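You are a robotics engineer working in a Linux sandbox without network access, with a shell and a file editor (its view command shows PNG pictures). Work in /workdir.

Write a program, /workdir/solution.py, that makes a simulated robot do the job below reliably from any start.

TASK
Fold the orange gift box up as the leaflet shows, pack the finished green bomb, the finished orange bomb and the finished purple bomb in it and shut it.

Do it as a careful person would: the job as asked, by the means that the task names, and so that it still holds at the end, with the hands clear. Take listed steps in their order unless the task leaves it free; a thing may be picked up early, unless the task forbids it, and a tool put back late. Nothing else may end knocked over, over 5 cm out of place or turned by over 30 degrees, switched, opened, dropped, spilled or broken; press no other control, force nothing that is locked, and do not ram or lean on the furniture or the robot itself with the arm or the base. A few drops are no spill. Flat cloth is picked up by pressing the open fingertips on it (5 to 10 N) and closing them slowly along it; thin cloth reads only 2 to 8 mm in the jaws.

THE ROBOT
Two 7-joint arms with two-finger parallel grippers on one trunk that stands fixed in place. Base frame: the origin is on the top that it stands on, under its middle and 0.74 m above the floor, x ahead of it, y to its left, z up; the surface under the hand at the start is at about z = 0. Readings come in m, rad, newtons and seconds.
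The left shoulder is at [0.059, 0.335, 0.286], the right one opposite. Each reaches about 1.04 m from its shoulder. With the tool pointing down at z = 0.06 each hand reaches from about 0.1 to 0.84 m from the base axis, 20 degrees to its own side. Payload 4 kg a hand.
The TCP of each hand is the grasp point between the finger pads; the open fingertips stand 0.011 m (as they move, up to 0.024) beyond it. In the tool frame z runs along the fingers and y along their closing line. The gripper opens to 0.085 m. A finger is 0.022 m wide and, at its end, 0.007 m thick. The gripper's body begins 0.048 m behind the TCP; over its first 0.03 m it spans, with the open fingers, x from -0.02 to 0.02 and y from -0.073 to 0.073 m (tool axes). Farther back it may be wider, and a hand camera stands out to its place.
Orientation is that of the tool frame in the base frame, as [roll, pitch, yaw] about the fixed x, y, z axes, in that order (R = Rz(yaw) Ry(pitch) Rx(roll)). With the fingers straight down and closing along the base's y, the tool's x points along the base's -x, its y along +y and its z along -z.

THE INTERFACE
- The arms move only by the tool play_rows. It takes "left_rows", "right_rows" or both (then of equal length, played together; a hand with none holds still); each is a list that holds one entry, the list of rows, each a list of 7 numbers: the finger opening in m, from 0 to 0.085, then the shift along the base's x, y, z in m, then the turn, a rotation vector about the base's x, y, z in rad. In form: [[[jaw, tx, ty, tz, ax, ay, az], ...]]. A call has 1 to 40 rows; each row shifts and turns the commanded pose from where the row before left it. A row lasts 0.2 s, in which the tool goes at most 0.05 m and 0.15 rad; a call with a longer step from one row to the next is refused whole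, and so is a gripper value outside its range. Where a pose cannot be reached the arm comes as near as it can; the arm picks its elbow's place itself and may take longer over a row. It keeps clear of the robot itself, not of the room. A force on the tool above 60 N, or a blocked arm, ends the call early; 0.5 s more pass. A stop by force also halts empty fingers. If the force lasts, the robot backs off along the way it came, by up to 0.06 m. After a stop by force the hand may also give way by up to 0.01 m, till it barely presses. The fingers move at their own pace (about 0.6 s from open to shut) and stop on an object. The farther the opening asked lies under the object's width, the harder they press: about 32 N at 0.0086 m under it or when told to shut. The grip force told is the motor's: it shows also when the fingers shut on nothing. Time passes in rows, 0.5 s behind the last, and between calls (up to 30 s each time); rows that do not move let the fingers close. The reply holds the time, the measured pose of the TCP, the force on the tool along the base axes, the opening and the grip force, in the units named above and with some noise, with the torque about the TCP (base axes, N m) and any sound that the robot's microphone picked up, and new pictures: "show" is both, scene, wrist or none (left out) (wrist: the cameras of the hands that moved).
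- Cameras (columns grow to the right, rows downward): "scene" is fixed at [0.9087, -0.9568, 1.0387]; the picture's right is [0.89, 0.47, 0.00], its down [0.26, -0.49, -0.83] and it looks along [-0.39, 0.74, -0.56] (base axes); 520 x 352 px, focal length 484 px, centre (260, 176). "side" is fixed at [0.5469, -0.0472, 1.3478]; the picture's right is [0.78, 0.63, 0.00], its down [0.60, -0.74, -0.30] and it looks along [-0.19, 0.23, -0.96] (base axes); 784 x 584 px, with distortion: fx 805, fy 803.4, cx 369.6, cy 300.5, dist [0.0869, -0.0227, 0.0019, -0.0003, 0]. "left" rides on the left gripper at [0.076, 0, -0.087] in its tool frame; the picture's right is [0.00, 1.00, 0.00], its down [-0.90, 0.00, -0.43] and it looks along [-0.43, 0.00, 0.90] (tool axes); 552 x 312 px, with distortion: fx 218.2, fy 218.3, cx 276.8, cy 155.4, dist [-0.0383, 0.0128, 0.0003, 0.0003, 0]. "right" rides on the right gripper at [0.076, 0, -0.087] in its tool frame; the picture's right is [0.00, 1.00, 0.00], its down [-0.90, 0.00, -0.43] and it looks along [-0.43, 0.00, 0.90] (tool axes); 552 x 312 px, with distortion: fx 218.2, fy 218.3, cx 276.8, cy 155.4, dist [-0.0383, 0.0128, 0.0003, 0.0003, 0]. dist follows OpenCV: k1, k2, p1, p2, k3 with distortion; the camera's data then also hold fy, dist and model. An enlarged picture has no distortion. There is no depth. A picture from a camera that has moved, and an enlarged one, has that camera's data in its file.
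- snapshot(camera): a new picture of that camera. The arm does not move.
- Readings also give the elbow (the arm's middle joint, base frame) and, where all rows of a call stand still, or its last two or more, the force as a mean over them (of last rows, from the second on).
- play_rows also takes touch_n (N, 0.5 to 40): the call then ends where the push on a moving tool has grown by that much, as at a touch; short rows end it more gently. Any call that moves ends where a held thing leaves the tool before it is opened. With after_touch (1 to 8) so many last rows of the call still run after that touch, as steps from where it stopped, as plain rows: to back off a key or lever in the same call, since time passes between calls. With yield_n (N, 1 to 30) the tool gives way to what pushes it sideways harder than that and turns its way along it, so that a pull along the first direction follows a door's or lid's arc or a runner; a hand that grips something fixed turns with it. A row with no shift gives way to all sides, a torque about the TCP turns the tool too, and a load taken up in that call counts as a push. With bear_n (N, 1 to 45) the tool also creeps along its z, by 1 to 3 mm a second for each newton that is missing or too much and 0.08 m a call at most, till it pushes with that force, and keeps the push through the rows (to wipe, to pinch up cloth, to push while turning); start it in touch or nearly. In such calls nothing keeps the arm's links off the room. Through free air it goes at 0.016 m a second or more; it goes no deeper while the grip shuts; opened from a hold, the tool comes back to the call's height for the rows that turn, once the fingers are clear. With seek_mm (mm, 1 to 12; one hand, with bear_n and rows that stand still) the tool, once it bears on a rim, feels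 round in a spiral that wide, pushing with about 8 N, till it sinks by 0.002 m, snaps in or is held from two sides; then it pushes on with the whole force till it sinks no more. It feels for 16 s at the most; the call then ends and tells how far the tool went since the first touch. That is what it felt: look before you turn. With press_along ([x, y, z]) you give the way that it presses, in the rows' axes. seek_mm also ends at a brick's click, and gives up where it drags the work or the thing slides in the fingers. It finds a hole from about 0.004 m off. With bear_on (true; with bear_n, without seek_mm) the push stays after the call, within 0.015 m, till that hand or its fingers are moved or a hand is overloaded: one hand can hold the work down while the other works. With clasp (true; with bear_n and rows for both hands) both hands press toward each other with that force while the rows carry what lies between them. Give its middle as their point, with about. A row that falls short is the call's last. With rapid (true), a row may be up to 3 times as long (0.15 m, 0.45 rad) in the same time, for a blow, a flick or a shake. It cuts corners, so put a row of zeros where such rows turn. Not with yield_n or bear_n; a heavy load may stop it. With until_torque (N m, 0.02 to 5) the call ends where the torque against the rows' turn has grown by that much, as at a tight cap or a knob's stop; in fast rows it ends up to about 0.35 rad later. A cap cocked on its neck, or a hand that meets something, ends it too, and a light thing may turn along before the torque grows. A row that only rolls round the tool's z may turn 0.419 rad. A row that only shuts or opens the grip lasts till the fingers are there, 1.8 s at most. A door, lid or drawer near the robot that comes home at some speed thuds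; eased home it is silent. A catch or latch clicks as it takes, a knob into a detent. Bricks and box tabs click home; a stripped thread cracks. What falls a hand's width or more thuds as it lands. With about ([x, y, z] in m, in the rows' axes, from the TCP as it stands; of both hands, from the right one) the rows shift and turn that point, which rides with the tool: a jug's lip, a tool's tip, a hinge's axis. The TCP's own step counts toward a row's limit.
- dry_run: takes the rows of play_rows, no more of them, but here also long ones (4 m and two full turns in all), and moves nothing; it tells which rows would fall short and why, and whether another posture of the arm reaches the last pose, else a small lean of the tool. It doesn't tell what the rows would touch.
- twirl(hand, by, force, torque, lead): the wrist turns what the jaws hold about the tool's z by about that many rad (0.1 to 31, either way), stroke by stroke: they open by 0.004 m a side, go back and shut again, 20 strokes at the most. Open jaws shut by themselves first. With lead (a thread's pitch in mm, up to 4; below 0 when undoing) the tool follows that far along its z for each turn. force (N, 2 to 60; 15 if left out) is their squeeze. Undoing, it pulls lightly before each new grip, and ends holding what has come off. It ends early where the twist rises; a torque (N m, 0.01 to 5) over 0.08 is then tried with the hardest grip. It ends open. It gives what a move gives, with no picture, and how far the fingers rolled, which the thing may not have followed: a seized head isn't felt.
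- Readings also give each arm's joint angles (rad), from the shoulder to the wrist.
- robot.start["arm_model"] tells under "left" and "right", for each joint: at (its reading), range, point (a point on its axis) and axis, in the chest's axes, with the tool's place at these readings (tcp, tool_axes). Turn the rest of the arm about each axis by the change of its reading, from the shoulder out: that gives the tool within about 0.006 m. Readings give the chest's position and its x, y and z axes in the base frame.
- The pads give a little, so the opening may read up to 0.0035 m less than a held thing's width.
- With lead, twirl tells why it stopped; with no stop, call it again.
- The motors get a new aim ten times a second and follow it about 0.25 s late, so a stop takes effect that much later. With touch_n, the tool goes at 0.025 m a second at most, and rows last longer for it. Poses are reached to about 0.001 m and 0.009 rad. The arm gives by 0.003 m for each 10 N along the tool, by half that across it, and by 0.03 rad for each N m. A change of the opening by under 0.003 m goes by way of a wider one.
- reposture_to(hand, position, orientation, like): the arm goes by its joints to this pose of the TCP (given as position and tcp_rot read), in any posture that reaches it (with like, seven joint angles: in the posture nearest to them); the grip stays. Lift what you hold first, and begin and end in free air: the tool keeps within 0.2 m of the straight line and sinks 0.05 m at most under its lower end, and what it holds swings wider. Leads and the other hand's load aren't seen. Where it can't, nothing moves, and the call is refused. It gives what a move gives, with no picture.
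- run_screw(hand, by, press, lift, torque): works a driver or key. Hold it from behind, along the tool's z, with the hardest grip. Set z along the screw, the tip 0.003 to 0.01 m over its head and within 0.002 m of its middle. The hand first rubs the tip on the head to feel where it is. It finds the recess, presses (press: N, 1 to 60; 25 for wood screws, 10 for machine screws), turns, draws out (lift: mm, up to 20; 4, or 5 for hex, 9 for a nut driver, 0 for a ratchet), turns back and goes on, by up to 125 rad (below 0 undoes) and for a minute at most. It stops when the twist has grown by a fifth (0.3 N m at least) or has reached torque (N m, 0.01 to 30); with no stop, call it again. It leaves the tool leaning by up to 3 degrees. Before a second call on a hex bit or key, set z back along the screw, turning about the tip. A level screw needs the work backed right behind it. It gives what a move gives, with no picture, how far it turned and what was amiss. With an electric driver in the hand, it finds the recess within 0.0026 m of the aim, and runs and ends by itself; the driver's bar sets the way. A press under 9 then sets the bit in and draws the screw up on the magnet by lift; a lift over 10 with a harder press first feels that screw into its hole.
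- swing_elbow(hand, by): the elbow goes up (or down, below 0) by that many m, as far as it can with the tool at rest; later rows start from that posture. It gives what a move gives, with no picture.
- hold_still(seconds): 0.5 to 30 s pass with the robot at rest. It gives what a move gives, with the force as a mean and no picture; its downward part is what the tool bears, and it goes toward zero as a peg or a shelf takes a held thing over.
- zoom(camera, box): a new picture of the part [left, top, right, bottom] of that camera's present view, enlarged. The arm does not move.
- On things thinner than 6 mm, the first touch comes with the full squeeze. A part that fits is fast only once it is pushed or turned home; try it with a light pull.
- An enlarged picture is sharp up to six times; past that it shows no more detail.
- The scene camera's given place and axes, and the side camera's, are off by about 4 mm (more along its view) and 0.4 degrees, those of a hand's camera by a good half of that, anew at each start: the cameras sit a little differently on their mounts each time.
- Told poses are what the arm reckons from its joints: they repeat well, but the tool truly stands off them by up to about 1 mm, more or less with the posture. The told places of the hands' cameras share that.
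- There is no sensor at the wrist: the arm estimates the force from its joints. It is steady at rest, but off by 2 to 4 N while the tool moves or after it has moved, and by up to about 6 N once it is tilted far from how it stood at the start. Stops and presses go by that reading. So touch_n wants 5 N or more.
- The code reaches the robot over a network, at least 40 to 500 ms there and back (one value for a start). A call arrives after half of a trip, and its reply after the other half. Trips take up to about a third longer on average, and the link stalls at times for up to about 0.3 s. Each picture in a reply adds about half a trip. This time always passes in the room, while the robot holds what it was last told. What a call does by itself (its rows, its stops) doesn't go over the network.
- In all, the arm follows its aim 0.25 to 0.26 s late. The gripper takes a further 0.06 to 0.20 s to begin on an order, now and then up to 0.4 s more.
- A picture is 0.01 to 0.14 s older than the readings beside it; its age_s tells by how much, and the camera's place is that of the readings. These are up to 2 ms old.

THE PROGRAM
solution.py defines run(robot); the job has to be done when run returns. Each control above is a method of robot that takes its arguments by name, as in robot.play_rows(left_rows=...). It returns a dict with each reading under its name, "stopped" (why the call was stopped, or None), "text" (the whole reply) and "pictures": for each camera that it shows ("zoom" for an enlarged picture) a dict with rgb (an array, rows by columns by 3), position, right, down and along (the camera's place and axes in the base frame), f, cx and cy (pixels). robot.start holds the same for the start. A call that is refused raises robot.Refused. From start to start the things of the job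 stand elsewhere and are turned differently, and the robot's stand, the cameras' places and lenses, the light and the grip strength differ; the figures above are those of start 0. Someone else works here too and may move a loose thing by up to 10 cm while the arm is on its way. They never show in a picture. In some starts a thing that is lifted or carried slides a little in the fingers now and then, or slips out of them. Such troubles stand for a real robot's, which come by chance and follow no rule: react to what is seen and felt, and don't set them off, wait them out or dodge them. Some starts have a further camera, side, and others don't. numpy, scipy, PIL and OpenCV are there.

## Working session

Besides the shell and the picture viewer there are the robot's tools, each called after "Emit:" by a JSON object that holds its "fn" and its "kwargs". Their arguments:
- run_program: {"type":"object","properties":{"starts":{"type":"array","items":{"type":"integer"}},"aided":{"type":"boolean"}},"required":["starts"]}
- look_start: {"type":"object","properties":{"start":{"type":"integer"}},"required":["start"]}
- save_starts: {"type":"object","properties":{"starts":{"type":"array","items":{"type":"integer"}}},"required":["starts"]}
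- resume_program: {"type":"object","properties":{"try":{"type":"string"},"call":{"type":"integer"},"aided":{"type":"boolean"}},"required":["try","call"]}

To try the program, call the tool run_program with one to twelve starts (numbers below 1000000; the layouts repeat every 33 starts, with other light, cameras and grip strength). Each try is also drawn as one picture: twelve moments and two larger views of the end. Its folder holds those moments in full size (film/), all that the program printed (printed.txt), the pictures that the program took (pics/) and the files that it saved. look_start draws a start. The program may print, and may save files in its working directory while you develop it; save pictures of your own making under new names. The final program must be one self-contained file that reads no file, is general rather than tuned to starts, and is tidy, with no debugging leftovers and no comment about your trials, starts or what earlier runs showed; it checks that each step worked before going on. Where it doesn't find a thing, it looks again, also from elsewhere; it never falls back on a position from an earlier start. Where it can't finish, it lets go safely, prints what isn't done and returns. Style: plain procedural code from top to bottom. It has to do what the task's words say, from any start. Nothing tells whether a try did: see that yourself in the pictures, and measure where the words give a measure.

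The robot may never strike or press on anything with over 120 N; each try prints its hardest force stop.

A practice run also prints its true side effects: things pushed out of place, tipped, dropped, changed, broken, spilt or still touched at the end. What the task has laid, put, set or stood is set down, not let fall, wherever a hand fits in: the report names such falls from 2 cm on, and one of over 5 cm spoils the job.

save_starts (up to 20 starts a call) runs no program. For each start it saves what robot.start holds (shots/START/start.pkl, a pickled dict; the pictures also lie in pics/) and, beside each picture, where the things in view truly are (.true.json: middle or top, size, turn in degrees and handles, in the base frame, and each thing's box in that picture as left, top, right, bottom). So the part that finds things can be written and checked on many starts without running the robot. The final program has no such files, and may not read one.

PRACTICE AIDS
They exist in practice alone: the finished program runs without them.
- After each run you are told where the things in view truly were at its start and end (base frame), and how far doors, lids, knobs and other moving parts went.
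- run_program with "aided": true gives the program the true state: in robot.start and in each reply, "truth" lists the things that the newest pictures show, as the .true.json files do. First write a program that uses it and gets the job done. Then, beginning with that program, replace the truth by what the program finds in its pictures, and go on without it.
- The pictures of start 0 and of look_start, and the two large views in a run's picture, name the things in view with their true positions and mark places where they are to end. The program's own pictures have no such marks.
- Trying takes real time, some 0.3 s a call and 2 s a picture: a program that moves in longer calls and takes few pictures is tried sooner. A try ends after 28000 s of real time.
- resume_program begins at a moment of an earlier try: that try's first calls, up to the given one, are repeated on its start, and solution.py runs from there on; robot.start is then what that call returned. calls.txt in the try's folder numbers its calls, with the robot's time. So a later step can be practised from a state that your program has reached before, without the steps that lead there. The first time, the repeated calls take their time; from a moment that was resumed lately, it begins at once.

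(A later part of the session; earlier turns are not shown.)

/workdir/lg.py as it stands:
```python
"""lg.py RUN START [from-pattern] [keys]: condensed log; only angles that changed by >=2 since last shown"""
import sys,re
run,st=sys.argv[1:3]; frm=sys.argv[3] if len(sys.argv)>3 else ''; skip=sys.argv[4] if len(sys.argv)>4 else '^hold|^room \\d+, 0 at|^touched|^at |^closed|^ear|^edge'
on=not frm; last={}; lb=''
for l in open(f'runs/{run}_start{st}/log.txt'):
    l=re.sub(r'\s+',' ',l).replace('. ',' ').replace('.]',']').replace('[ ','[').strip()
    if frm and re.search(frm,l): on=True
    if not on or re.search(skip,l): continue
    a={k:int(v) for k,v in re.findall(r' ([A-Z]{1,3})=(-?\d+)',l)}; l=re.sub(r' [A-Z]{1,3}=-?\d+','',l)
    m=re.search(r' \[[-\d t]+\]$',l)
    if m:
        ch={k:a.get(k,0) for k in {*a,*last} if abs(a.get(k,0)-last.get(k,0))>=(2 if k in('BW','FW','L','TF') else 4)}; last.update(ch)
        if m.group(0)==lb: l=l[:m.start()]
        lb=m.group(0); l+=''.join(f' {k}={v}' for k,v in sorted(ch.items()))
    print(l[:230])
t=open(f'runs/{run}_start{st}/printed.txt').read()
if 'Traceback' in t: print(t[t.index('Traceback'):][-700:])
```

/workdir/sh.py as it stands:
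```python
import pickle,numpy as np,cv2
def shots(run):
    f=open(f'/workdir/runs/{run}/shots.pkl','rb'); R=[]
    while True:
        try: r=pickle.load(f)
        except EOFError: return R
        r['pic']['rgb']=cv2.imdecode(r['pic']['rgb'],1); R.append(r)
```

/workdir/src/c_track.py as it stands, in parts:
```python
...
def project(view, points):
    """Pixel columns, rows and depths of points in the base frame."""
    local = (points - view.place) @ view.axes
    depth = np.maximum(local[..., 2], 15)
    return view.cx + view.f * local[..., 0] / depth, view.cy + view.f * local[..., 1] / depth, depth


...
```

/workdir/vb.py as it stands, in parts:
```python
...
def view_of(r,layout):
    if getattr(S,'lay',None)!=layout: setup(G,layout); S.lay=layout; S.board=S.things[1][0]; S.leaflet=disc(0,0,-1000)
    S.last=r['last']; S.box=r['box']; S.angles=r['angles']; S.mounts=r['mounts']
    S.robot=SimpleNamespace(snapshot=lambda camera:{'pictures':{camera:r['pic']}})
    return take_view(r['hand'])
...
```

```bash
cd /workdir; python3 lg.py 064 162 'grip green' | head -70; echo ......; python3 lg.py 064 163 'grip green' | head -50
```

```text
grip green left 20 35 [248 234 115] BW=88 FW=90 L=-26 LBE=89 LFE=90 LIW=90 LLW=102 LOW=90 LWT=89 RBE=89 RFE=90 RIW=87 RLW=101 ROW=90 RWT=92 TF=46
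#191 bomb green 0.71 [272 -256 37.5] err [2 2 -0.5]
#192 bomb green 0.74 [270 -255 37.5] err [0 3 -0.5]
STOP stopped in row 3 (left hand): the held thing left the tool; the commanded pose is now the measured one
#193 look 0.91 t=2339 err[0.3 -0.2 0.5]
down l [15 -2 25] F[2 -2 1] g50
#195 bomb green 0.39 [217 281 25.5] err [-5 -5 -3.5]
== packing the green bomb
#197 look 0.86 t=2364 err[-2.1 -0.2 0.1]
grip orange left 20 85
#198 bomb orange 0.78 [251 -345 37.5] err [2 1 -0.5]
#199 bomb orange 0.78 [250 -345 37.5] err [1 1 -0.5]
STOP stopped in row 3 (left hand): the held thing left the tool; the commanded pose is now the measured one
#200 look 0.90 t=2400 err[0.3 -0.4 0.6]
down l [-15 -0 24] F[1 -0 3] g50
STOP stopped in row 6 (left hand): the force on the tool passed its limit at 60 N (the readings are from after the stop); the commanded pose is now the measured one
FAILED packing the orange bomb: stopped in row 6 (left hand): the force on the tool passed its limit at 60 N (the readings are from after the stop); the commanded pose is now the measured one
#202 look 0.91 t=2439 err[-1.7 0.3 0.5]
== packing the orange bomb [246 237 115]
#204 bomb orange 0.17 [70 212 25.5] err [-188 -8 -3.5]
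#206 bomb orange 0.02 [82 212 25.5] err [-176 -8 -3.5]
lie (np.float64(0.0), np.float64(0.0))
grip orange left 20 26
#208 bomb orange 0.17 [90 168 25.5] err [-186 -16 -3.5]
#210 bomb orange 0.56 [-3 232 25.5] err [-279 48 -3.5]
lie (np.float64(0.0), np.float64(0.0))
== packing the orange bomb
#212 bomb orange 0.20 [70 228 25.5] err [-206 44 -3.5]
#214 bomb orange 0.19 [82 221 25.5] err [-194 37 -3.5]
lie (np.float64(110.0), np.float64(190.0))
#216 bomb orange 0.36 [20 123 25.5] err [-256 -61 -3.5]
#218 bomb orange 0.55 [22 184 25.5] err [-254 0 -3.5]
lie (np.float64(110.0), np.float64(20.0))
#220 look 0.86 t=2486 err[-1.6 0.2 0.3]
#222 bomb orange 0.36 [-1 236 25.5] err [-277 52 -3.5]
#224 bomb orange 0.38 [68 239 25.5] err [-208 55 -3.5]
lie (np.float64(110.0), np.float64(190.0))
#226 bomb orange 0.37 [20 123 25.5] err [-256 -61 -3.5]
#228 bomb orange 0.56 [26 174 25.5] err [-250 -10 -3.5]
lie (np.float64(110.0), np.float64(20.0))
stand right 20.0 -5 55.0 -24.889401251914535 135 8.131386653356437 [360 -120 31] BW=0 FW=0 L=0 LBE=0 LFE=0 LIW=0 LLW=0 LOW=0 LWT=0 RBE=0 RFE=0 RIW=0 RLW=0 ROW=0 RWT=0 TF=0
FAILED packing the orange bomb: the fallen orange bomb was not gripped [246 237 115] BW=88 FW=90 L=-26 LBE=89 LFE=90 LIW=90 LLW=102 LOW=90 LWT=89 RBE=89 RFE=90 RIW=88 RLW=101 ROW=90 RWT=91 TF=46
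#230 look 0.87 t=2566 err[-2 0.7 0.6]
== packing the orange bomb
#232 bomb orange 0.38 [1 230 25.5] err [-275 46 -3.5]
#234 bomb orange 0.22 [70 243 25.5] err [-206 59 -3.5]
lie (np.float64(110.0), np.float64(180.0))
#236 bomb orange 0.38 [21 120 25.5] err [-255 -64 -3.5]
#238 bomb orange 0.55 [29 170 25.5] err [-247 -14 -3.5]
lie (np.float64(110.0), np.float64(20.0))
#240 look 0.85 t=2584 err[-1.9 0.5 0.2]
#242 bomb orange 0.39 [-2 229 25.5] err [-278 45 -3.5]
#244 bomb orange 0.33 [76 232 25.5] err [-200 48 -3.5]
lie (np.float64(110.0), np.float64(190.0))
#246 bomb orange 0.40 [20 121 25.5] err [-256 -63 -3.5]
#248 bomb orange 0.55 [28 174 25.5] err [-248 -10 -3.5]
lie (np.float64(110.0), np.float64(20.0))
stand right 20.0 -5 55.0 -24.929858825522786 135 8.176361600320305 [360 -120 31] BW=0 FW=0 L=0 LBE=0 LFE=0 LIW=0 LLW=0 LOW=0 LWT=0 RBE=0 RFE=0 RIW=0 RLW=0 ROW=0 RWT=0 TF=0
FAILED packing the orange bomb: the fallen orange bomb was not gripped [246 237 115] BW=88 FW=90 L=-26 LBE=89 LFE=90 LIW=90 LLW=102 LOW=90 LWT=89 RBE=89 RFE=90 RIW=88 RLW=101 ROW=90 RWT=91 TF=46
#250 look 0.87 t=2660 err[-1.8 0.8 0.5]
== packing the orange bomb
#252 bomb orange 0.37 [-1 228 25.5] err [-277 44 -3.5]
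#254 bomb orange 0.22 [84 204 25.5] err [-192 20 -3.5]
lie (np.float64(110.0), np.float64(190.0))
#256 bomb orange 0.39 [20 120 25.5] err [-256 -64 -3.5]
#258 bomb orange 0.56 [27 171 25.5] err [-249 -13 -3.5]
lie (np.float64(110.0), np.float64(20.0))
#260 look 0.84 t=2679 err[-1.6 0.1 0.2]
#262 bomb orange 0.34 [-4 232 25.5] err [-280 48 -3.5]
#264 bomb orange 0.45 [70 239 25.5] err [-206 55 -3.5]
......
grip green right 20 -12 [286 -224 68] BW=86 FW=90 L=-23 LBE=90 LFE=90 LIW=87 LLW=100 LOW=90 LWT=93 RBE=89 RFE=90 RIW=92 RLW=101 ROW=90 RWT=88 TF=44
#107 bomb green 0.72 [0 161 37.5] err [2 2 -0.5]
#108 bomb green 0.76 [-1 160 37.5] err [1 1 -0.5]
#109 look 0.99 t=1038 err[-0.7 -0.5 -0.3]
down r [15 -3 25] F[1 1 -1] g50
#111 bomb green 0.40 [303 -170 25.5] err [-7 1 -3.5]
== packing the green bomb
#113 look 0.97 t=1061 err[-1.4 -0 -0.5]
grip orange right 20 -22
#114 bomb orange 0.78 [90 176 37.5] err [4 -2 -0.5]
#115 bomb orange 0.83 [90 176 37.5] err [4 -2 -0.5]
#116 look 0.96 t=1094 err[-0.2 0.1 -0.1]
down r [-14 -3 25] F[0 -1 -1] g50
STOP stopped in row 7 (right hand): the force on the tool passed its limit at 72 N (the readings are from after the stop); the commanded pose is now the measured one
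FAILED packing the orange bomb: stopped in row 7 (right hand): the force on the tool passed its limit at 72 N (the readings are from after the stop); the commanded pose is now the measured one
#118 look 0.98 t=1129 err[-0.1 -0.4 0.1]
== packing the orange bomb [287 -220 68]
#120 bomb orange 0.01 [122 -718 25.5] err [-159 -483 -3.5]
grip orange right 10 -22
#122 bomb orange 0.03 [117 -715 25.5] err [-147 -439 -3.5]
== packing the orange bomb
#124 look 0.97 t=1156 err[-0.6 0.2 0.2]
grip purple right 10 -22
#125 bomb purple 0.67 [176 197 37.5] err [2 1 -0.5]
#126 bomb purple 0.72 [176 196 37.5] err [2 0 -0.5]
#127 look 1.00 t=1191 err[0.3 -0.1 0.4]
down r [0 -3 23] F[2 1 -1] g51
#129 bomb purple 0.61 [288 -219 25.5] err [-2 1 -3.5]
== packing the purple bomb
#131 look 0.97 t=1208 err[-0.4 0.3 0.2]
upright r [49 -2 165] F[-0 -2 3] g0 BW=90 L=3 TF=97
bent r [50 -41 99] F[0 -4 2] g0 [282 -218 70] L=46 TF=114
#133 look 0.99 t=1244 err[-0.5 0.2 -0.3]/91/22/68
== bending the lid forward [283 -219 70] L=22 TF=68
room 8, 25 at [285 -225 68]
#135 look 0.99 t=1248 err[-0.2 0 -0.3]
shut -1 0
entry r [35 10 111] F[3 -2 1] g85 [279 -218 71] L=45 TF=114
inside r [35 -10 87] F[1 -1 5] g56 [276 -218 69] L=55
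handed over r [36 -25 84] F[2 3 5] g76 [279 -218 69] FW=84 L=64 LLW=93 RLW=95 TF=102
home r [35 -30 68] F[0 1 7] g78 L=91 LLW=89 RLW=89 TF=88
held r [35 -23 67] F[1 1 9] g59 [280 -219 68] FW=89
#137 look 0.99 t=1285 err[-0.5 -0.3 -0.5]/91/88
== shutting the lid [279 -218 69]
end
clock 1285.4 {'green': array([66., 1., 29]), 'orange': array([-63., 5., 29]), 'purple': array([-1., -1., 29])}Exception ignored on flushing sys.stdout:
BrokenPipeError: [Errno 32] Broken pipe
```

```bash
cd /workdir; cat > vb6.py <<'EOF'
from vb import *
ims=[]
for run,lay,idx,P in (('064_start142',10,(119,120),[23,-738,25.]),('064_start158',26,(138,139),[59,-573,25.]),('064_start162',30,(208,209),[-3,232,25.])):
    R=shots(run); row=[]
    for i in idx:
        r=R[i]; v=view_of(r,lay); im=np.ascontiguousarray(np.uint8(v.rgb.clip(0,255))[...,::-1]); u,w,_=project(v,np.array(P)); cv2.circle(im,(int(u),int(w)),25,(255,0,0),1); row.append(im)
    ims.append(np.hstack(row))
cv2.imwrite('v/a.png',cv2.resize(np.vstack(ims),None,fx=1.3,fy=1.3,interpolation=cv2.INTER_CUBIC))
EOF
python3 vb6.py; grep -n -B3 -A2 'passed its limit' runs/064_start163/calls.txt | cut -c1-600; grep -n -B3 -A2 'passed its limit' runs/064_start162/calls.txt | cut -c1-600
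```

```text
(no output)
```

View /workdir/v/a.png

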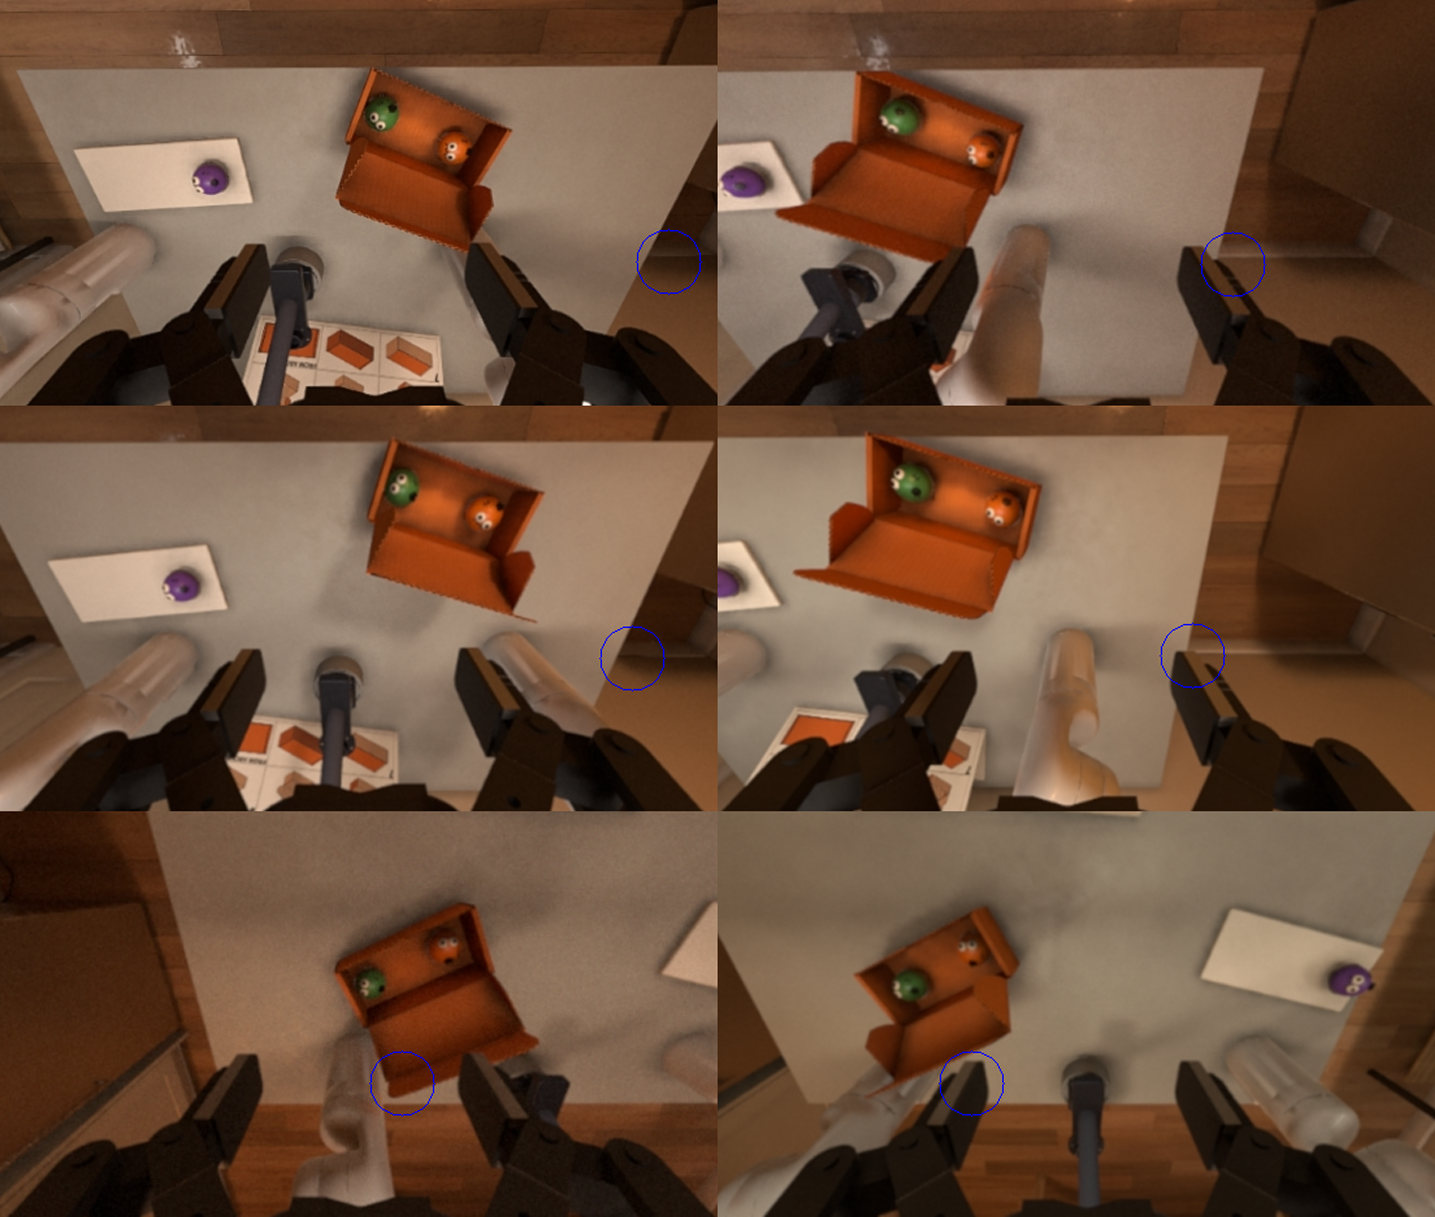

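```bash
cd /workdir; cat src/a_core.py src/b_model.py src/c_see.py
```

```text
import re
from functools import partial
from types import SimpleNamespace

import cv2
import numpy as np
from scipy import ndimage, optimize
from scipy.spatial.transform import Rotation

HANDS, SIDES = ('left', 'right'), (1, -1)
SHOULDER = {'left': np.array([60., 330., 286.]), 'right': np.array([60., -330., 286.])}
UPPER_ARM, FOREARM, WRIST_BACK = 421., 314., 309.5
BOMB_RADIUS, BOARD_HEIGHT = 25.5, 12.
BOMB_TILTS = (62, 110)  # a fallen bomb rests on its cup's side, or on the cup's rim and the ball
CRUISE = 300.  # the TCP's height at which a hand and its load pass over the open lid

# The robot, its latest readings, the hands' commanded poses and what is known of the scene.
S = SimpleNamespace(robot=None, last=None, aim={}, holder=None, clicked=False, rehearsal=None, too_tight=[], out_of_reach=[],
                    box=None, angles={}, hoped={}, mounts={}, bombs={}, table=None, board=None, leaflet=None, things=[])


class Failed(Exception):
    """A step could not be done."""


# ---------------------------------------------------------------- geometry (mm and degrees)

def sin(a):
    return np.sin(np.radians(a))


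def cos(a):
    return np.cos(np.radians(a))


def angle_of(x, y):
    return np.degrees(np.arctan2(y, x))


def wrap(a):
    return (a + 180) % 360 - 180


def turn(x=0., y=0., z=0.):
    return cv2.Rodrigues(np.radians([x, y, z]))[0]


def pointing_down(yaw):
    return np.array([[cos(yaw), sin(yaw), 0], [sin(yaw), -cos(yaw), 0], [0, 0, -1.]])


def to_world(points, box=None):
    x, y, yaw = S.box if box is None else box
    return np.asarray(points, float) @ turn(z=yaw).T + [x, y, 0]


def to_box(points, box=None):
    x, y, yaw = S.box if box is None else box
    return (np.asarray(points, float) - [x, y, 0]) @ turn(z=yaw)


def angle(crease):
    return S.angles.get(crease, 0)


def tip_length(gap):
    """How far the fingertips stand beyond the TCP."""
    return 24 - np.sqrt(57 ** 2 - 5 ** 2) + np.sqrt(57 ** 2 - (gap / 2 - 5) ** 2)


def world_pose(point, axes, gap=0., x=0., y=0.):
    """The pose (TCP, axes, opening) that puts the point (x, y) of the fingertips' plane at `point`."""
    return np.asarray(point, float) - axes @ [x, y, tip_length(gap)], axes, gap


def at(side, X, Y, Z, yaw=-90, lean=0, fwd=0, gap=0, x=0, y=0):
    """A pose in the box's frame, mirrored for side -1; the hand leans outward by `lean` and to the front by `fwd`."""
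    axes = turn(z=S.box[2]) @ turn(y=side * lean) @ turn(x=fwd) @ pointing_down(yaw if side > 0 else 180 - yaw)
    return world_pose(to_world([side * X, Y, Z]), axes, gap, x, side * y)


def ready(side):
    """Where a hand waits and has the box in view: as nearly abreast of it as there is room for."""
    def swung(by):
        place, axes, gap = at(side, 200, -50, 230, yaw=-20, lean=20, gap=85)
        return to_world(turn(z=-side * by) @ to_box(place)), turn(z=-side * by) @ axes, gap

    if S.rehearsal is not None:
        return ()
    return max(map(swung, (0, 12, -12, 24, 36, -24, 48, 60, -40, 72, -56, 84)),
               key=lambda pose: min(hand_room(arm(side), *pose[:2], S.things + ROBOT_PARTS), pose[0][0] - 150, 10))


def backed(pose, distance):
    """The pose drawn back along the fingers."""
    return pose[0] - distance * pose[1][:, 2], pose[1], pose[2]


def shifted(pose, dx=0., dy=0., dz=0., gap=None):
    return pose[0] + [dx, dy, dz], pose[1], pose[2] if gap is None else gap


def high(pose):
    return shifted(pose, dz=max(CRUISE - pose[0][2], 0))


# ---------------------------------------------------------------- motion

def call(control, **arguments):
    try:
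        S.last = control(**arguments)
    except S.robot.Refused as why:
        raise Failed(str(why)) from None
    S.clicked |= 'click' in S.last['text']
    dbg_note(S.last)


def measured(hand):
    axes = Rotation.from_euler('xyz', S.last[hand + '_tcp_rot']).as_matrix()
    return 1000 * np.array(S.last[hand + '_position']), axes, 1000 * S.last[hand + '_finger_gap']


def tip(hand):
    """Where the fingertips' middle is, in the box's frame."""
    place, axes, gap = measured(hand)
    return to_box(place + axes[:, 2] * tip_length(gap))


def force(hand):
    return np.array(S.last[hand + '_contact_force']) @ turn(z=S.box[2])


def sync(hand):
    place, axes, gap = measured(hand)
    S.aim[hand] = place, axes, S.aim[hand][2] if hand in S.aim else min(max(gap, 0), 85)


def split(hand, pose):
    """A pose's tilt (a rotation vector) and yaw, the yaw unwound as the wrist has to hold it."""
    place, axes, _ = pose
    yaw = angle_of(axes[0, 0] - axes[1, 1], axes[1, 0] + axes[0, 1])
    reach = place - WRIST_BACK * axes[:, 2] - SHOULDER[hand]
    outward = angle_of(reach[0], reach[1])
    tilt = Rotation.from_matrix(axes @ pointing_down(yaw).T).as_rotvec(degrees=True)
    return tilt, outward + wrap(yaw - outward)


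def rows_for(keys, step):
    """Rows that take the hands through keys: dicts of hand -> pose, with 'rows' for a least number of rows."""
    hands = [hand for hand in HANDS if any(hand in key for key in keys)]
    rows, owners = {hand: [] for hand in hands}, []
    now = {hand: S.aim[hand] for hand in hands}
    for index, key in enumerate(keys):
        count, ends = key.get('rows', 1), {}
        for hand in hands:
            a, b = now[hand], key.get(hand, now[hand])
            (tilt_a, yaw_a), (tilt_b, yaw_b) = split(hand, a), split(hand, b)
            ends[hand] = a, b, tilt_a, tilt_b, yaw_a, yaw_b
            swing = np.linalg.norm(tilt_b - tilt_a) + abs(yaw_b - yaw_a)
            count = max(count, int(np.ceil(max(np.linalg.norm(b[0] - a[0]) / key.get('step', step), swing / 8) - 1e-6)))
        for hand in hands:
            a, b, tilt_a, tilt_b, yaw_a, yaw_b = ends[hand]
            before = a[1]
            for t in np.arange(1, count + 1) / count:
                axes = turn(*(tilt_a + t * (tilt_b - tilt_a))) @ pointing_down(yaw_a + t * (yaw_b - yaw_a))
                gap = np.clip(a[2] + t * (b[2] - a[2]), 0, 85)
                spin = Rotation.from_matrix(axes @ before.T).as_rotvec()
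                rows[hand].append([float(v) for v in (gap / 1000, *(b[0] - a[0]) / count / 1000, *spin)])
                before = axes
            now[hand] = b
        owners += [index] * count
    return rows, now, owners


def play(keys, step=40, carrying=False, roughly=False, **options):
    """Move through the keys. Returns whether a touch (or the loss of what is carried) ended the move; fails on other stops."""
    if S.rehearsal is not None:
        S.rehearsal += keys
        return False
    rows, ends, owners = rows_for(keys, step)
    for first in range(0, len(owners), 40):
        call(S.robot.play_rows, **{hand + '_rows': [rows[hand][first:first + 40]] for hand in rows}, **options)
        why = S.last['stopped'] or ('a pose is out of reach' if 'short by' in S.last['text'] else None)
        if not why:
            continue
        dbg_stop(why)
        for hand in rows:
            sync(hand)
        if roughly and not S.last['stopped']:
            return False
        if 'held thing' in why and not carrying:
            row = re.search(r'row (\d+)', why)
            done = owners[min(first + (int(row.group(1)) - 1 if row else 0), len(owners) - 1)]
            goals = {hand: pose for key in keys[:done + 1] for hand, pose in key.items() if hand in HANDS}
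            return play([{**keys[done], **goals}] + keys[done + 1:], step, False, roughly, **options)
        if 'held thing' in why or 'changed by' in why:
            return True
        raise Failed(why)
    S.aim.update(ends)
    return False


def move(hand, poses, **options):
    """Move one hand through poses; a pair (pose, n) takes n rows at least."""
    return play([{hand: p[0], 'rows': p[1]} if len(p) == 2 else {hand: p} for p in poses], **options)


def travel(goals):
    """Bring hands to their poses, over the top of all that stands on the table and in a bow round the trunk."""
    def midway(hand):
        a, b = high(S.aim[hand]), high(goals[hand])
        (tilt_a, yaw_a), (tilt_b, yaw_b), (x, y, z) = split(hand, a), split(hand, b), (a[0] + b[0]) / 2
        return np.array([max(x, 300 - 0.3 * abs(y)), y, z]), turn(*(tilt_a + tilt_b) / 2) @ pointing_down((yaw_a + yaw_b) / 2), b[2]

    if S.rehearsal is not None:
        return
    far = [hand for hand in goals if np.linalg.norm((goals[hand][0] - S.aim[hand][0])[:2]) > 50]
    if far:
        play([{hand: high(S.aim[hand]) for hand in far}, {hand: midway(hand) for hand in far}, {hand: high(goals[hand]) for hand in far}], roughly=True)
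    if any(not np.allclose(a, b, atol=0.01) for hand in goals for a, b in zip(goals[hand], S.aim[hand])):
        play([goals])


def wait(seconds):
    if S.rehearsal is None:
        call(S.robot.hold_still, seconds=seconds)


def raise_elbow(hand):
    """Swing an elbow that has drifted toward the other arm back up."""
    tcp, axes, _ = measured(hand)
    drift = 1000 * np.array(S.last[hand + '_elbow']) - elbow_for(hand, tcp - WRIST_BACK * axes[:, 2])
    if drift[1] * np.sign(SHOULDER[hand][1]) < -40:
        call(S.robot.swing_elbow, hand=hand, by=0.1)
        dbg_log('elbow', drift, 1000 * np.array(S.last[hand + '_elbow']) - elbow_for(hand, tcp - WRIST_BACK * axes[:, 2]), S.last['text'][:150])


def touch(hand, pose, newtons=6):
    """Creep toward the pose until something is felt; tells whether it was."""
    return move(hand, [pose], step=2, touch_n=newtons)


def hold_down(hand, pose, way, newtons=35):
    """Come by way of some poses, press the card onto the table and keep pressing while the other hand works."""
    move(hand, way + [backed(pose, 16)])
    if S.rehearsal is not None:
        S.rehearsal += [{'pressed': pose[0] + pose[1] @ [0, y * pose[2] / 2, 24]} for y in (1, -1)]
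        return
    raise_elbow(hand)
    if not touch(hand, backed(pose, -12)):
        raise Failed('the card was not felt under the hand')
    still = [[S.aim[hand][2] / 1000] + [0.] * 6] * 6
    call(S.robot.play_rows, **{hand + '_rows': [still]}, bear_n=newtons, bear_on=True, press_along=[0, 0, -1])
    sync(hand)
    S.holder = hand, way
    dbg('hold', hand)


def let_go():
    """Take the pressing hand off the card and back the way it came."""
    if S.holder:
        (hand, way), S.holder = S.holder, None
        move(hand, [(shifted(S.aim[hand], dz=28), 4)])
        sync(hand)
        move(hand, way[::-1] + [ready(1 if hand == arm(1) else -1)])
        sync(hand)


def begin(robot):
    S.robot, S.last, S.aim = robot, robot.start, {}
    for hand in HANDS:
        sync(hand)


def arm(side):
    """The hand on that side of the box."""
    return HANDS[0 if side * sin(S.box[2]) > 0 else 1]


def other(hand):
    return HANDS[hand == 'left']


def go_home():
    """Bring each hand in front of its shoulder, with the elbow up and the wrist in the middle of its range."""
    for hand in sorted(HANDS, key=lambda hand: abs(measured(hand)[0][1] - SHOULDER[hand][1])):
        for x, y, z in ((0.38, 1, 0.32), (0.38, 1.4, 0.38), (0.45, 0.8, 0.42)):
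            try:
                call(S.robot.reposture_to, hand=hand, position=[x, y * SHOULDER[hand][1] / 1000, z], orientation=[np.pi, 0., 0.],
                     like=[0., 0.1, 0., 1.65, 0., 1.4, 0.])
                break
            except Failed as why:
                dbg_log('home refused', hand, why)
                continue
        sync(hand)


# ---------------------------------------------------------------- the box's shape

HALF_CARD = 1.25


def make_panels():
    """The blank's panels: name -> (parent, a point on the crease, the crease's axis, outline), as the blank lies flat.

    The floor's own angle is its tilt off the table, which it has while the creased back wall lies flat."""
    def both(points):
        return points + [(-x, y) for x, y in points[::-1]]

    panels = {
        'floor': (None, (0, 51), (-1, 0), both([(107, -51), (107, 51)])),
        'front': ('floor', (0, -51), (-1, 0), both([(104, -119.4), (104, -51)])),
        'back': ('floor', (0, 51), (1, 0), both([(104, 51), (104, 119.2)])),
        'lid': ('back', (0, 119.2), (1, 0), both([(98.5, 119.2), (98.5, 218.1)])),
        'tuck': ('lid', (0, 218.1), (1, 0), both([(93, 218.1), (93, 260), (87.2, 275.8), (72, 282.4)]))}
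    ear = [(104, 54), (151.3, 54), (151.3, 101), (129, 116.6), (104, 116.6)]
    wing = [(96.3, 124), (104, 124.5), (126.5, 132.5), (145, 148.5), (157.3, 169), (157.3, 193), (99, 214), (96.3, 214)]
    for side in (1, -1):
        for name, parent, crease, outline in (
                (('ear', side, 1), 'back', 104, ear),
                (('ear', side, -1), 'front', 104, [(x, -y) for x, y in ear]),
                (('wing', side), 'lid', 96.3, wing),
                (('outer', side), 'floor', 107, [(107, -52), (175.5, -52), (175.5, 52), (107, 52)]),
                (('top', side), ('outer', side), 175.5, [(175.5, -49), (181.4, -49), (181.4, 49), (175.5, 49)]),
                (('inner', side), ('top', side), 181.4, [(181.4, -48.4), (248.8, -45.4), (248.8, 45.4), (181.4, 48.4)])):
            panels[name] = parent, (side * crease, 0), (0, -side), [(side * x, y) for x, y in outline]
    return panels


PANELS = make_panels()


def frames(angles):
    """Each panel's axes and shift from the flat blank to the box's frame, with the creases at these angles."""
    placed = {None: (np.eye(3), np.array([0, 0, HALF_CARD]))}
    for name, (parent, point, axis, _) in PANELS.items():
        axes, shift = placed[parent]
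        if angles.get(name):
            bend, point = turn(*np.multiply(axis, angles[name])), np.array([*point, 0.])
            axes, shift = axes @ bend, shift + axes @ (point - bend @ point)
        placed[name] = axes, shift
    return np.array([placed[name][0] for name in PANELS]), np.array([placed[name][1] for name in PANELS])


def folded(angles):
    """Each panel's outline in the box's frame."""
    return {name: np.array(PANELS[name][3]) @ axes[:, :2].T + shift for name, axes, shift in zip(PANELS, *frames(angles))}


def hangs_on(panel, crease):
    return panel is not None and (panel == crease or hangs_on(PANELS[panel][0], crease))


def along_outline(outline, spacing):
    """Points along a closed outline, and the direction of the edge at each."""
    points, directions = [], []
    for a, b in zip(outline, np.roll(outline, -1, 0)):
        length = np.linalg.norm(b - a)
        count = max(round(length / spacing), 1)
        points.append(a + (np.arange(count)[:, None] + 0.5) / count * (b - a))
        directions.append(np.tile((b - a) / length, (count, 1)))
    return np.concatenate(points), np.concatenate(directions)


def placed_at(points, boxes):
    """Points of the box's frame in the base frame, for many poses of the box at once."""
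    c, s = cos(boxes[:, 2:]), sin(boxes[:, 2:])
    X, Y = points[:, 0], points[:, 1]
    return boxes[:, :1] + c * X - s * Y, boxes[:, 1:2] + s * X + c * Y


# ---------------------------------------------------------------- maps of the table

CELL = 4.
MAP_X, MAP_Y = np.meshgrid(np.arange(-300, 800, CELL), np.arange(-850, 850, CELL), indexing='ij')


def on_map(values, x, y):
    i = np.clip(np.rint((x - MAP_X[0, 0]) / CELL).astype(int), 0, MAP_X.shape[0] - 1)
    j = np.clip(np.rint((y - MAP_Y[0, 0]) / CELL).astype(int), 0, MAP_X.shape[1] - 1)
    return values[i, j]


def distance_from(region):
    """Each cell's distance from a region, below zero inside it."""
    return CELL * (ndimage.distance_transform_edt(~region) - ndimage.distance_transform_edt(region))


def disc(x, y, radius):
    return np.hypot(MAP_X - x, MAP_Y - y) - radius


# The trunk, its foot and the arms' bases, each with what lies behind it, as a map of distances and a height.
ROBOT_PARTS = [(np.hypot(np.maximum(MAP_X - x, 0), abs(MAP_Y) - y) - radius, height)
               for x, y, radius, height in ((0, 0, 28, 1000), (40, 0, 35, 70), (60, 330, 55, 400))]
```

```bash
cd /workdir; tail -5 runs/064_start163/calls.txt | cut -c1-300; grep -n -i 'force\|stop' runs/064_start163/calls.txt | tail -8 | cut -c1-300; awk '$0 ~ /109[0-9]\.|110[0-9]\.|111[0-9]\./' runs/064_start163/calls.txt | cut -c1-300 | tail; python3 lg.py 064 154 'grip green' | head -70
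```

```text
501 1285.4 s play_rows
502 1285.5 s snapshot
503 1285.7 s snapshot
504 1287.0 s zoom
505 1287.1 s zoom
424 1099.8 s play_rows
425 1101.6 s play_rows
426 1103.5 s play_rows
427 1104.7 s play_rows
428 1106.3 s play_rows
429 1108.0 s play_rows
430 1110.0 s play_rows
431 1111.6 s play_rows
432 1115.2 s play_rows
433 1117.0 s play_rows
grip green right 20 -62 [284 -226 68] BW=85 FW=90 L=-22 LBE=89 LFE=90 LIW=87 LLW=101 LOW=90 LWT=93 RBE=89 RFE=90 RIW=92 RLW=99 ROW=90 RWT=87 TF=45
#95 bomb green 0.71 [219 321 37.5] err [-2 -5 -0.5]
#96 bomb green 0.79 [219 322 37.5] err [-2 -4 -0.5]
SOUND heard: thud
STOP stopped in row 15 (right hand): the held thing left the tool; the commanded pose is now the measured one
FAILED packing the green bomb: the green bomb slipped
#98 look 0.96 t=1054 err[-1.9 1 0 ]
== packing the green bomb
#100 bomb green 0.19 [242 47 25.5] err [-2 1 2.5]
#102 bomb green 0.76 [244 46 25.5] err [0 0 2.5]
lie (np.float64(110.0), np.float64(170.0))
room -42, 23 at [275 -280 58]
carried to [275 -280 58] r [30 -51 201] F[-0 1 -2] g30 [275 -280 58]
#104 look 0.96 t=1088 err[-1.8 -0.2 -0.1]
#106 look 0.99 t=1096 err[-0.2 1.2 -0.1]
#108 bomb green 0.24 [242 45 25.5] err [-2 -1 2.5]
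#110 bomb green 0.73 [245 46 25.5] err [1 0 2.5]
lie (np.float64(110.0), np.float64(170.0))
stand left 170.0 -5 55.0 9.953107821277925 195 22.670720100805433 [220 0 31] BW=0 FW=0 L=0 LBE=0 LFE=0 LIW=0 LLW=0 LOW=0 LWT=0 RBE=0 RFE=0 RIW=0 RLW=0 ROW=0 RWT=0 TF=0
== packing the green bomb [275 -280 58] BW=85 FW=90 L=-23 LBE=89 LFE=90 LIW=87 LLW=101 LOW=90 LWT=93 RBE=89 RFE=90 RIW=92 RLW=99 ROW=90 RWT=87 TF=45
#112 bomb green 0.54 [220 3 25.5] err [0 2 -2.5]
#114 bomb green 0.91 [223 2 25.5] err [3 1 -2.5]
lie (np.float64(62.0), np.float64(200.0))
#116 look 0.98 t=1158 err[-0.1 1.3 -0.2]
#118 bomb green 0.54 [222 1 25.5] err [2 0 -2.5]
#120 bomb green 0.91 [223 2 25.5] err [3 1 -2.5]
lie (np.float64(62.0), np.float64(200.0))
stand right 200.0 -25 37.0 12.972523324353276 180 24.20270580343051 [220 0 31] BW=0 FW=0 L=0 LBE=0 LFE=0 LIW=0 LLW=0 LOW=0 LWT=0 RBE=0 RFE=0 RIW=0 RLW=0 ROW=0 RWT=0 TF=0
== packing the green bomb [275 -280 58] BW=85 FW=90 L=-23 LBE=89 LFE=90 LIW=87 LLW=101 LOW=90 LWT=93 RBE=89 RFE=90 RIW=92 RLW=99 ROW=90 RWT=87 TF=45
#122 bomb green 0.64 [220 -1 25.5] err [0 -1 -0.5]
#124 bomb green 0.83 [220 -1 25.5] err [0 -1 -0.5]
lie (np.float64(0.0), np.float64(0.0))
#126 look 0.98 t=1220 err[-0.2 0.8 -0.1]
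grip green right 20 -32
#127 bomb green 0.67 [219 -4 25.5] err [-1 -4 -0.5]
#128 bomb green 0.69 [219 -5 25.5] err [-1 -5 -0.5]
#129 look 0.99 t=1256 err[-1.3 -0.6 0.1]
down r [15 -2 24] F[1 2 -2] g50
#131 bomb green 0.40 [304 -232 25.5] err [-5 -2 -3.5]
== packing the green bomb
#133 look 0.97 t=1279 err[-0.1 1.4 -0.2]
grip orange right 20 -52
#134 bomb orange 0.73 [219 230 37.5] err [-1 -6 -0.5]
#135 bomb orange 0.78 [219 230 37.5] err [-1 -6 -0.5]
#136 look 1.00 t=1317 err[-0.5 -2.2 -0.1]
down r [-17 -1 25] F[0 1 0] g51
#138 bomb orange 0.08 [151 -719 25.5] err [-86 -388 -3.5]
== packing the orange bomb
#140 look 0.97 t=1341 err[-0.4 0.7 -0.1]
grip purple right 20 -32
#141 bomb purple 0.67 [217 142 37.5] err [-2 -4 -0.5]
#142 bomb purple 0.74 [220 143 37.5] err [1 -3 -0.5]
#143 look 0.94 t=1377 err[-0.9 -0.3 -0 ]
down r [-2 -2 25] F[2 4 -0] g51
#145 bomb purple 0.66 [271 -283 25.5] err [-3 -1 -3.5]
== packing the purple bomb
#147 look 0.97 t=1397 err[-0.4 0.9 -0.1]
upright r [49 -4 165] F[-1 1 4] g0 BW=90 L=4 TF=96
bent r [49 -40 101] F[0 2 4] g0 [271 -278 60] L=36 TF=114
#149 look 0.94 t=1435 err[-0.3 1 -0.1]/90/12/68
== bending the lid forward L=12 TF=68
#151 look 0.92 t=1438 err[-0.3 1.3 -0 ]
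shut -1 180
entry r [34 10 112] F[2 1 2] g85 [267 -275 62] L=37 TF=112
inside r [34 -9 87] F[0 4 5] g57 [266 -275 60] L=54 TF=114
handed over r [33 -27 85] F[1 3 2] g75 [268 -275 60] L=66 LLW=92 RLW=91 TF=73
home r [34 -30 71] F[1 3 12] g79 [268 -276 60] L=86 TF=58
held r [34 -22 70] F[1 2 13] g61 TF=53
#153 look 0.96 t=1482 err[-0.4 1.1 -0.8]/54/56
== shutting the lid [269 -276 60] L=54 TF=56
```

```bash
cd /workdir; python3 lg.py 064 139 'grip green' '^hold' | head -40; cat src/f_shut.py
```

```text
grip green right 10 -52 [376 -188 78] BW=87 FW=90 L=-24 LBE=89 LFE=90 LIW=89 LLW=101 LOW=90 LWT=90 RBE=89 RFE=90 RIW=94 RLW=100 ROW=90 RWT=85 TF=45
#87 bomb green 0.69 [196 211 37.5] err [-2 -2 -0.5]
#88 bomb green 0.76 [197 210 37.5] err [-1 -3 -0.5]
closed 0.0 at 53.4 r [351 257 34] F[-0 -1 -1] g54
closed 0.1 at 52.3 r [351 257 33] F[-1 -1 -1] g53
closed 0.2 at 51.2 r [351 257 33] F[-0 -1 -1] g52
closed 1.6 at 50.2 r [351 257 33] F[-0 -0 -0] g51
closed 5.7 at 49.4 r [351 257 33] F[-1 -0 -0] g51
SOUND heard: thud
STOP stopped in row 10 (right hand): the held thing left the tool; the commanded pose is now the measured one
FAILED packing the green bomb: the green bomb slipped
SOUND heard: thud, thud
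#90 look 0.97 t=870 err[-0.6 -1.3 -0 ]
== packing the green bomb
#92 bomb green -1.00 [265.4 90.1 298.9] err [-454.6 64.1 1015.9]
#94 bomb green -1.00 [265.4 90.1 298.9] err [-454.6 64.1 1015.9]
#96 bomb green -1.00 [265.4 90.1 298.9] err [-454.6 64.1 1015.9]
#98 bomb green -1.00 [265.4 90.1 298.9] err [-454.6 64.1 1015.9]
FAILED packing the green bomb: the green bomb is not to be seen
#100 look 0.96 t=907 err[-0.5 -1.5 -0 ]
== packing the green bomb
#102 bomb green -1.00 [265.4 90.1 298.9] err [-454.6 64.1 1015.9]
#104 bomb green -1.00 [265.4 90.1 298.9] err [-454.6 64.1 1015.9]
#106 bomb green -1.00 [265.4 90.1 298.9] err [-454.6 64.1 1015.9]
#108 bomb green -1.00 [265.4 90.1 298.9] err [-454.6 64.1 1015.9]
FAILED packing the green bomb: the green bomb is not to be seen
#110 look 0.96 t=944 err[-0.6 -1.4 0 ]
== packing the green bomb
#112 bomb green -1.00 [265.4 90.1 298.9] err [-454.6 64.1 1015.9]
#114 bomb green -1.00 [265.4 90.1 298.9] err [-454.6 64.1 1015.9]
#116 bomb green -1.00 [265.4 90.1 298.9] err [-454.6 64.1 1015.9]
#118 bomb green -1.00 [265.4 90.1 298.9] err [-454.6 64.1 1015.9]
FAILED packing the green bomb: the green bomb is not to be seen
#120 look 0.96 t=981 err[-0.9 -1.3 -0.1]
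== packing the green bomb
#122 bomb green -1.00 [265.4 90.1 298.9] err [-454.6 64.1 1015.9]
#124 bomb green -1.00 [265.4 90.1 298.9] err [-454.6 64.1 1015.9]
#126 bomb green -1.00 [265.4 90.1 298.9] err [-454.6 64.1 1015.9]
#128 bomb green -1.00 [265.4 90.1 298.9] err [-454.6 64.1 1015.9]
FAILED packing the green bomb: the green bomb is not to be seen


# ---------------------------------------------------------------- shutting
# The hand of `side` works on the lid, while a fingertip of the other hand backs the box.

def backstop(side, X, Y):
    return at(-side, X, Y, 44, lean=62, fwd=-11, x=11)


def way_behind(side):
    return [shifted(backstop(side, 135, 68), dz=110), backstop(side, 130, 68), backstop(side, 66, 68)]


def on_tuck(lid, tuck, s):
    """Y and Z of the spot on the tuck's outer face that lies s from its crease."""
    a = lid + tuck
    return np.array([53 - 98.9 * sin(lid) - s * sin(a) + 1.25 * cos(a), 69.45 + 98.9 * cos(lid) + s * cos(a) + 1.25 * sin(a)])


def bend_lid(side, lid0, tuck0):
    """Bring the lid forward and the tuck in with one fingertip, on the tuck's end and then on its face, and hold them so."""
    def finger(a):
        tuck = np.interp(a, [lid0 + tuck0, max(lid0 + tuck0 + 10, 60), 90, 140], [tuck0, 75, 93, 121])
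        fwd = np.interp(a, [40, 110, 160], [-28, 0, 8])
        s, x = (63, 10) if a - fwd < 90 else (42, -11)
        return at(side, -50, *on_tuck(a - tuck, tuck, s), lean=5, fwd=fwd, x=x)

    hand, stopper, first, way = arm(side), arm(-side), lid0 + tuck0, way_behind(side)
    play([{hand: at(side, 200, -40, 260), stopper: way[0]}, {hand: at(side, -50, -10, 270, lean=5), stopper: way[1]}])
    move(hand, [shifted(finger(first - 12), dz=40)] + [(finger(first - a), 2) for a in (12, 8, 4, 0)]
         + [finger(a) for a in np.arange(first + 3, 101, 3)])
    dbg('upright', hand)
    play([{stopper: way[2]}, {stopper: backstop(side, 66, 53), 'rows': 5}] + [{hand: finger(a)} for a in range(102, 167, 3)] + [{'rows': 30}])
    dbg('bent', hand)
    move(hand, [(at(side, -50, -85, 110, lean=5), 10), at(side, -45, -90, 180, lean=5), at(side, 100, -80, 220, lean=8)])
    play([{stopper: pose} for pose in way[::-1]] + [{hand: ready(side), stopper: ready(-side)}])


def shut_lid(side, yaw, lid0, tuck0):
    """With the open hand astride the lid's edge, the front finger guides the tuck inside the front wall and the rear one presses the lid home."""
    def astride(front, rear):
        span = np.subtract(rear, front)
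        return at(side, -35, *(front + span / 2), yaw, lean=3, fwd=angle_of(*span), gap=np.hypot(*span))

    def guiding(lid, tuck, s, gap=84):
        fwd = np.interp(lid + tuck, [90, 170, 187], [-10, 12, 20])
        return astride(on_tuck(lid, tuck, s), on_tuck(lid, tuck, s) + gap * np.array([cos(fwd), sin(fwd)]))

    def on_lid(lid):
        return np.array([51 - 43 * sin(lid) + 1.25 * cos(lid), 69.45 + 43 * cos(lid) + 1.25 * sin(lid)])

    hand, stopper, way, entry = arm(side), arm(-side), way_behind(side), min(max(lid0, 48), 62)
    start = guiding(min(lid0, 62) - 4, tuck0 - 10, 45)
    play([{hand: at(side, 100, -40, 240, yaw, gap=84), stopper: way[0]}, {hand: shifted(start, dz=220 - start[0][2]), stopper: way[1]},
          {stopper: way[2]}, {stopper: backstop(side, 66, 53), 'rows': 5}, {hand: start}])
    move(hand, [guiding(min(lid0, 62) * (1 - t * t) + entry * t * t, tuck0 + (121 - tuck0) * t, 45 - 9 * t) for t in np.linspace(0, 1, 22)])
    dbg('entry', hand)
    move(hand, [guiding(lid, 121, 36, 84 - 30 * t) for t, lid in zip(np.linspace(0, 1, 10), np.linspace(entry, 65, 10))])
    dbg('inside', hand)
    move(hand, [(astride([-62, 77], on_lid(68)), 8)])
    dbg('handed over', hand)
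    move(hand, [(astride([-68, 72], on_lid(84)), 6), (astride([-68, 64], on_lid(96)), 6)])
    dbg('home', hand)
    move(hand, [(astride([-51, 63], on_lid(96)), 6), (astride([-51, 63], on_lid(96)), 40)])
    dbg('held', hand)
    move(hand, [(astride([-64, 64], on_lid(96)), 4), (astride([-64, 85], [8, 85]), 8), astride([-64, 160], [8, 160])])
    play([{stopper: pose} for pose in way[::-1]] + [{hand: ready(side), stopper: ready(-side)}])
```

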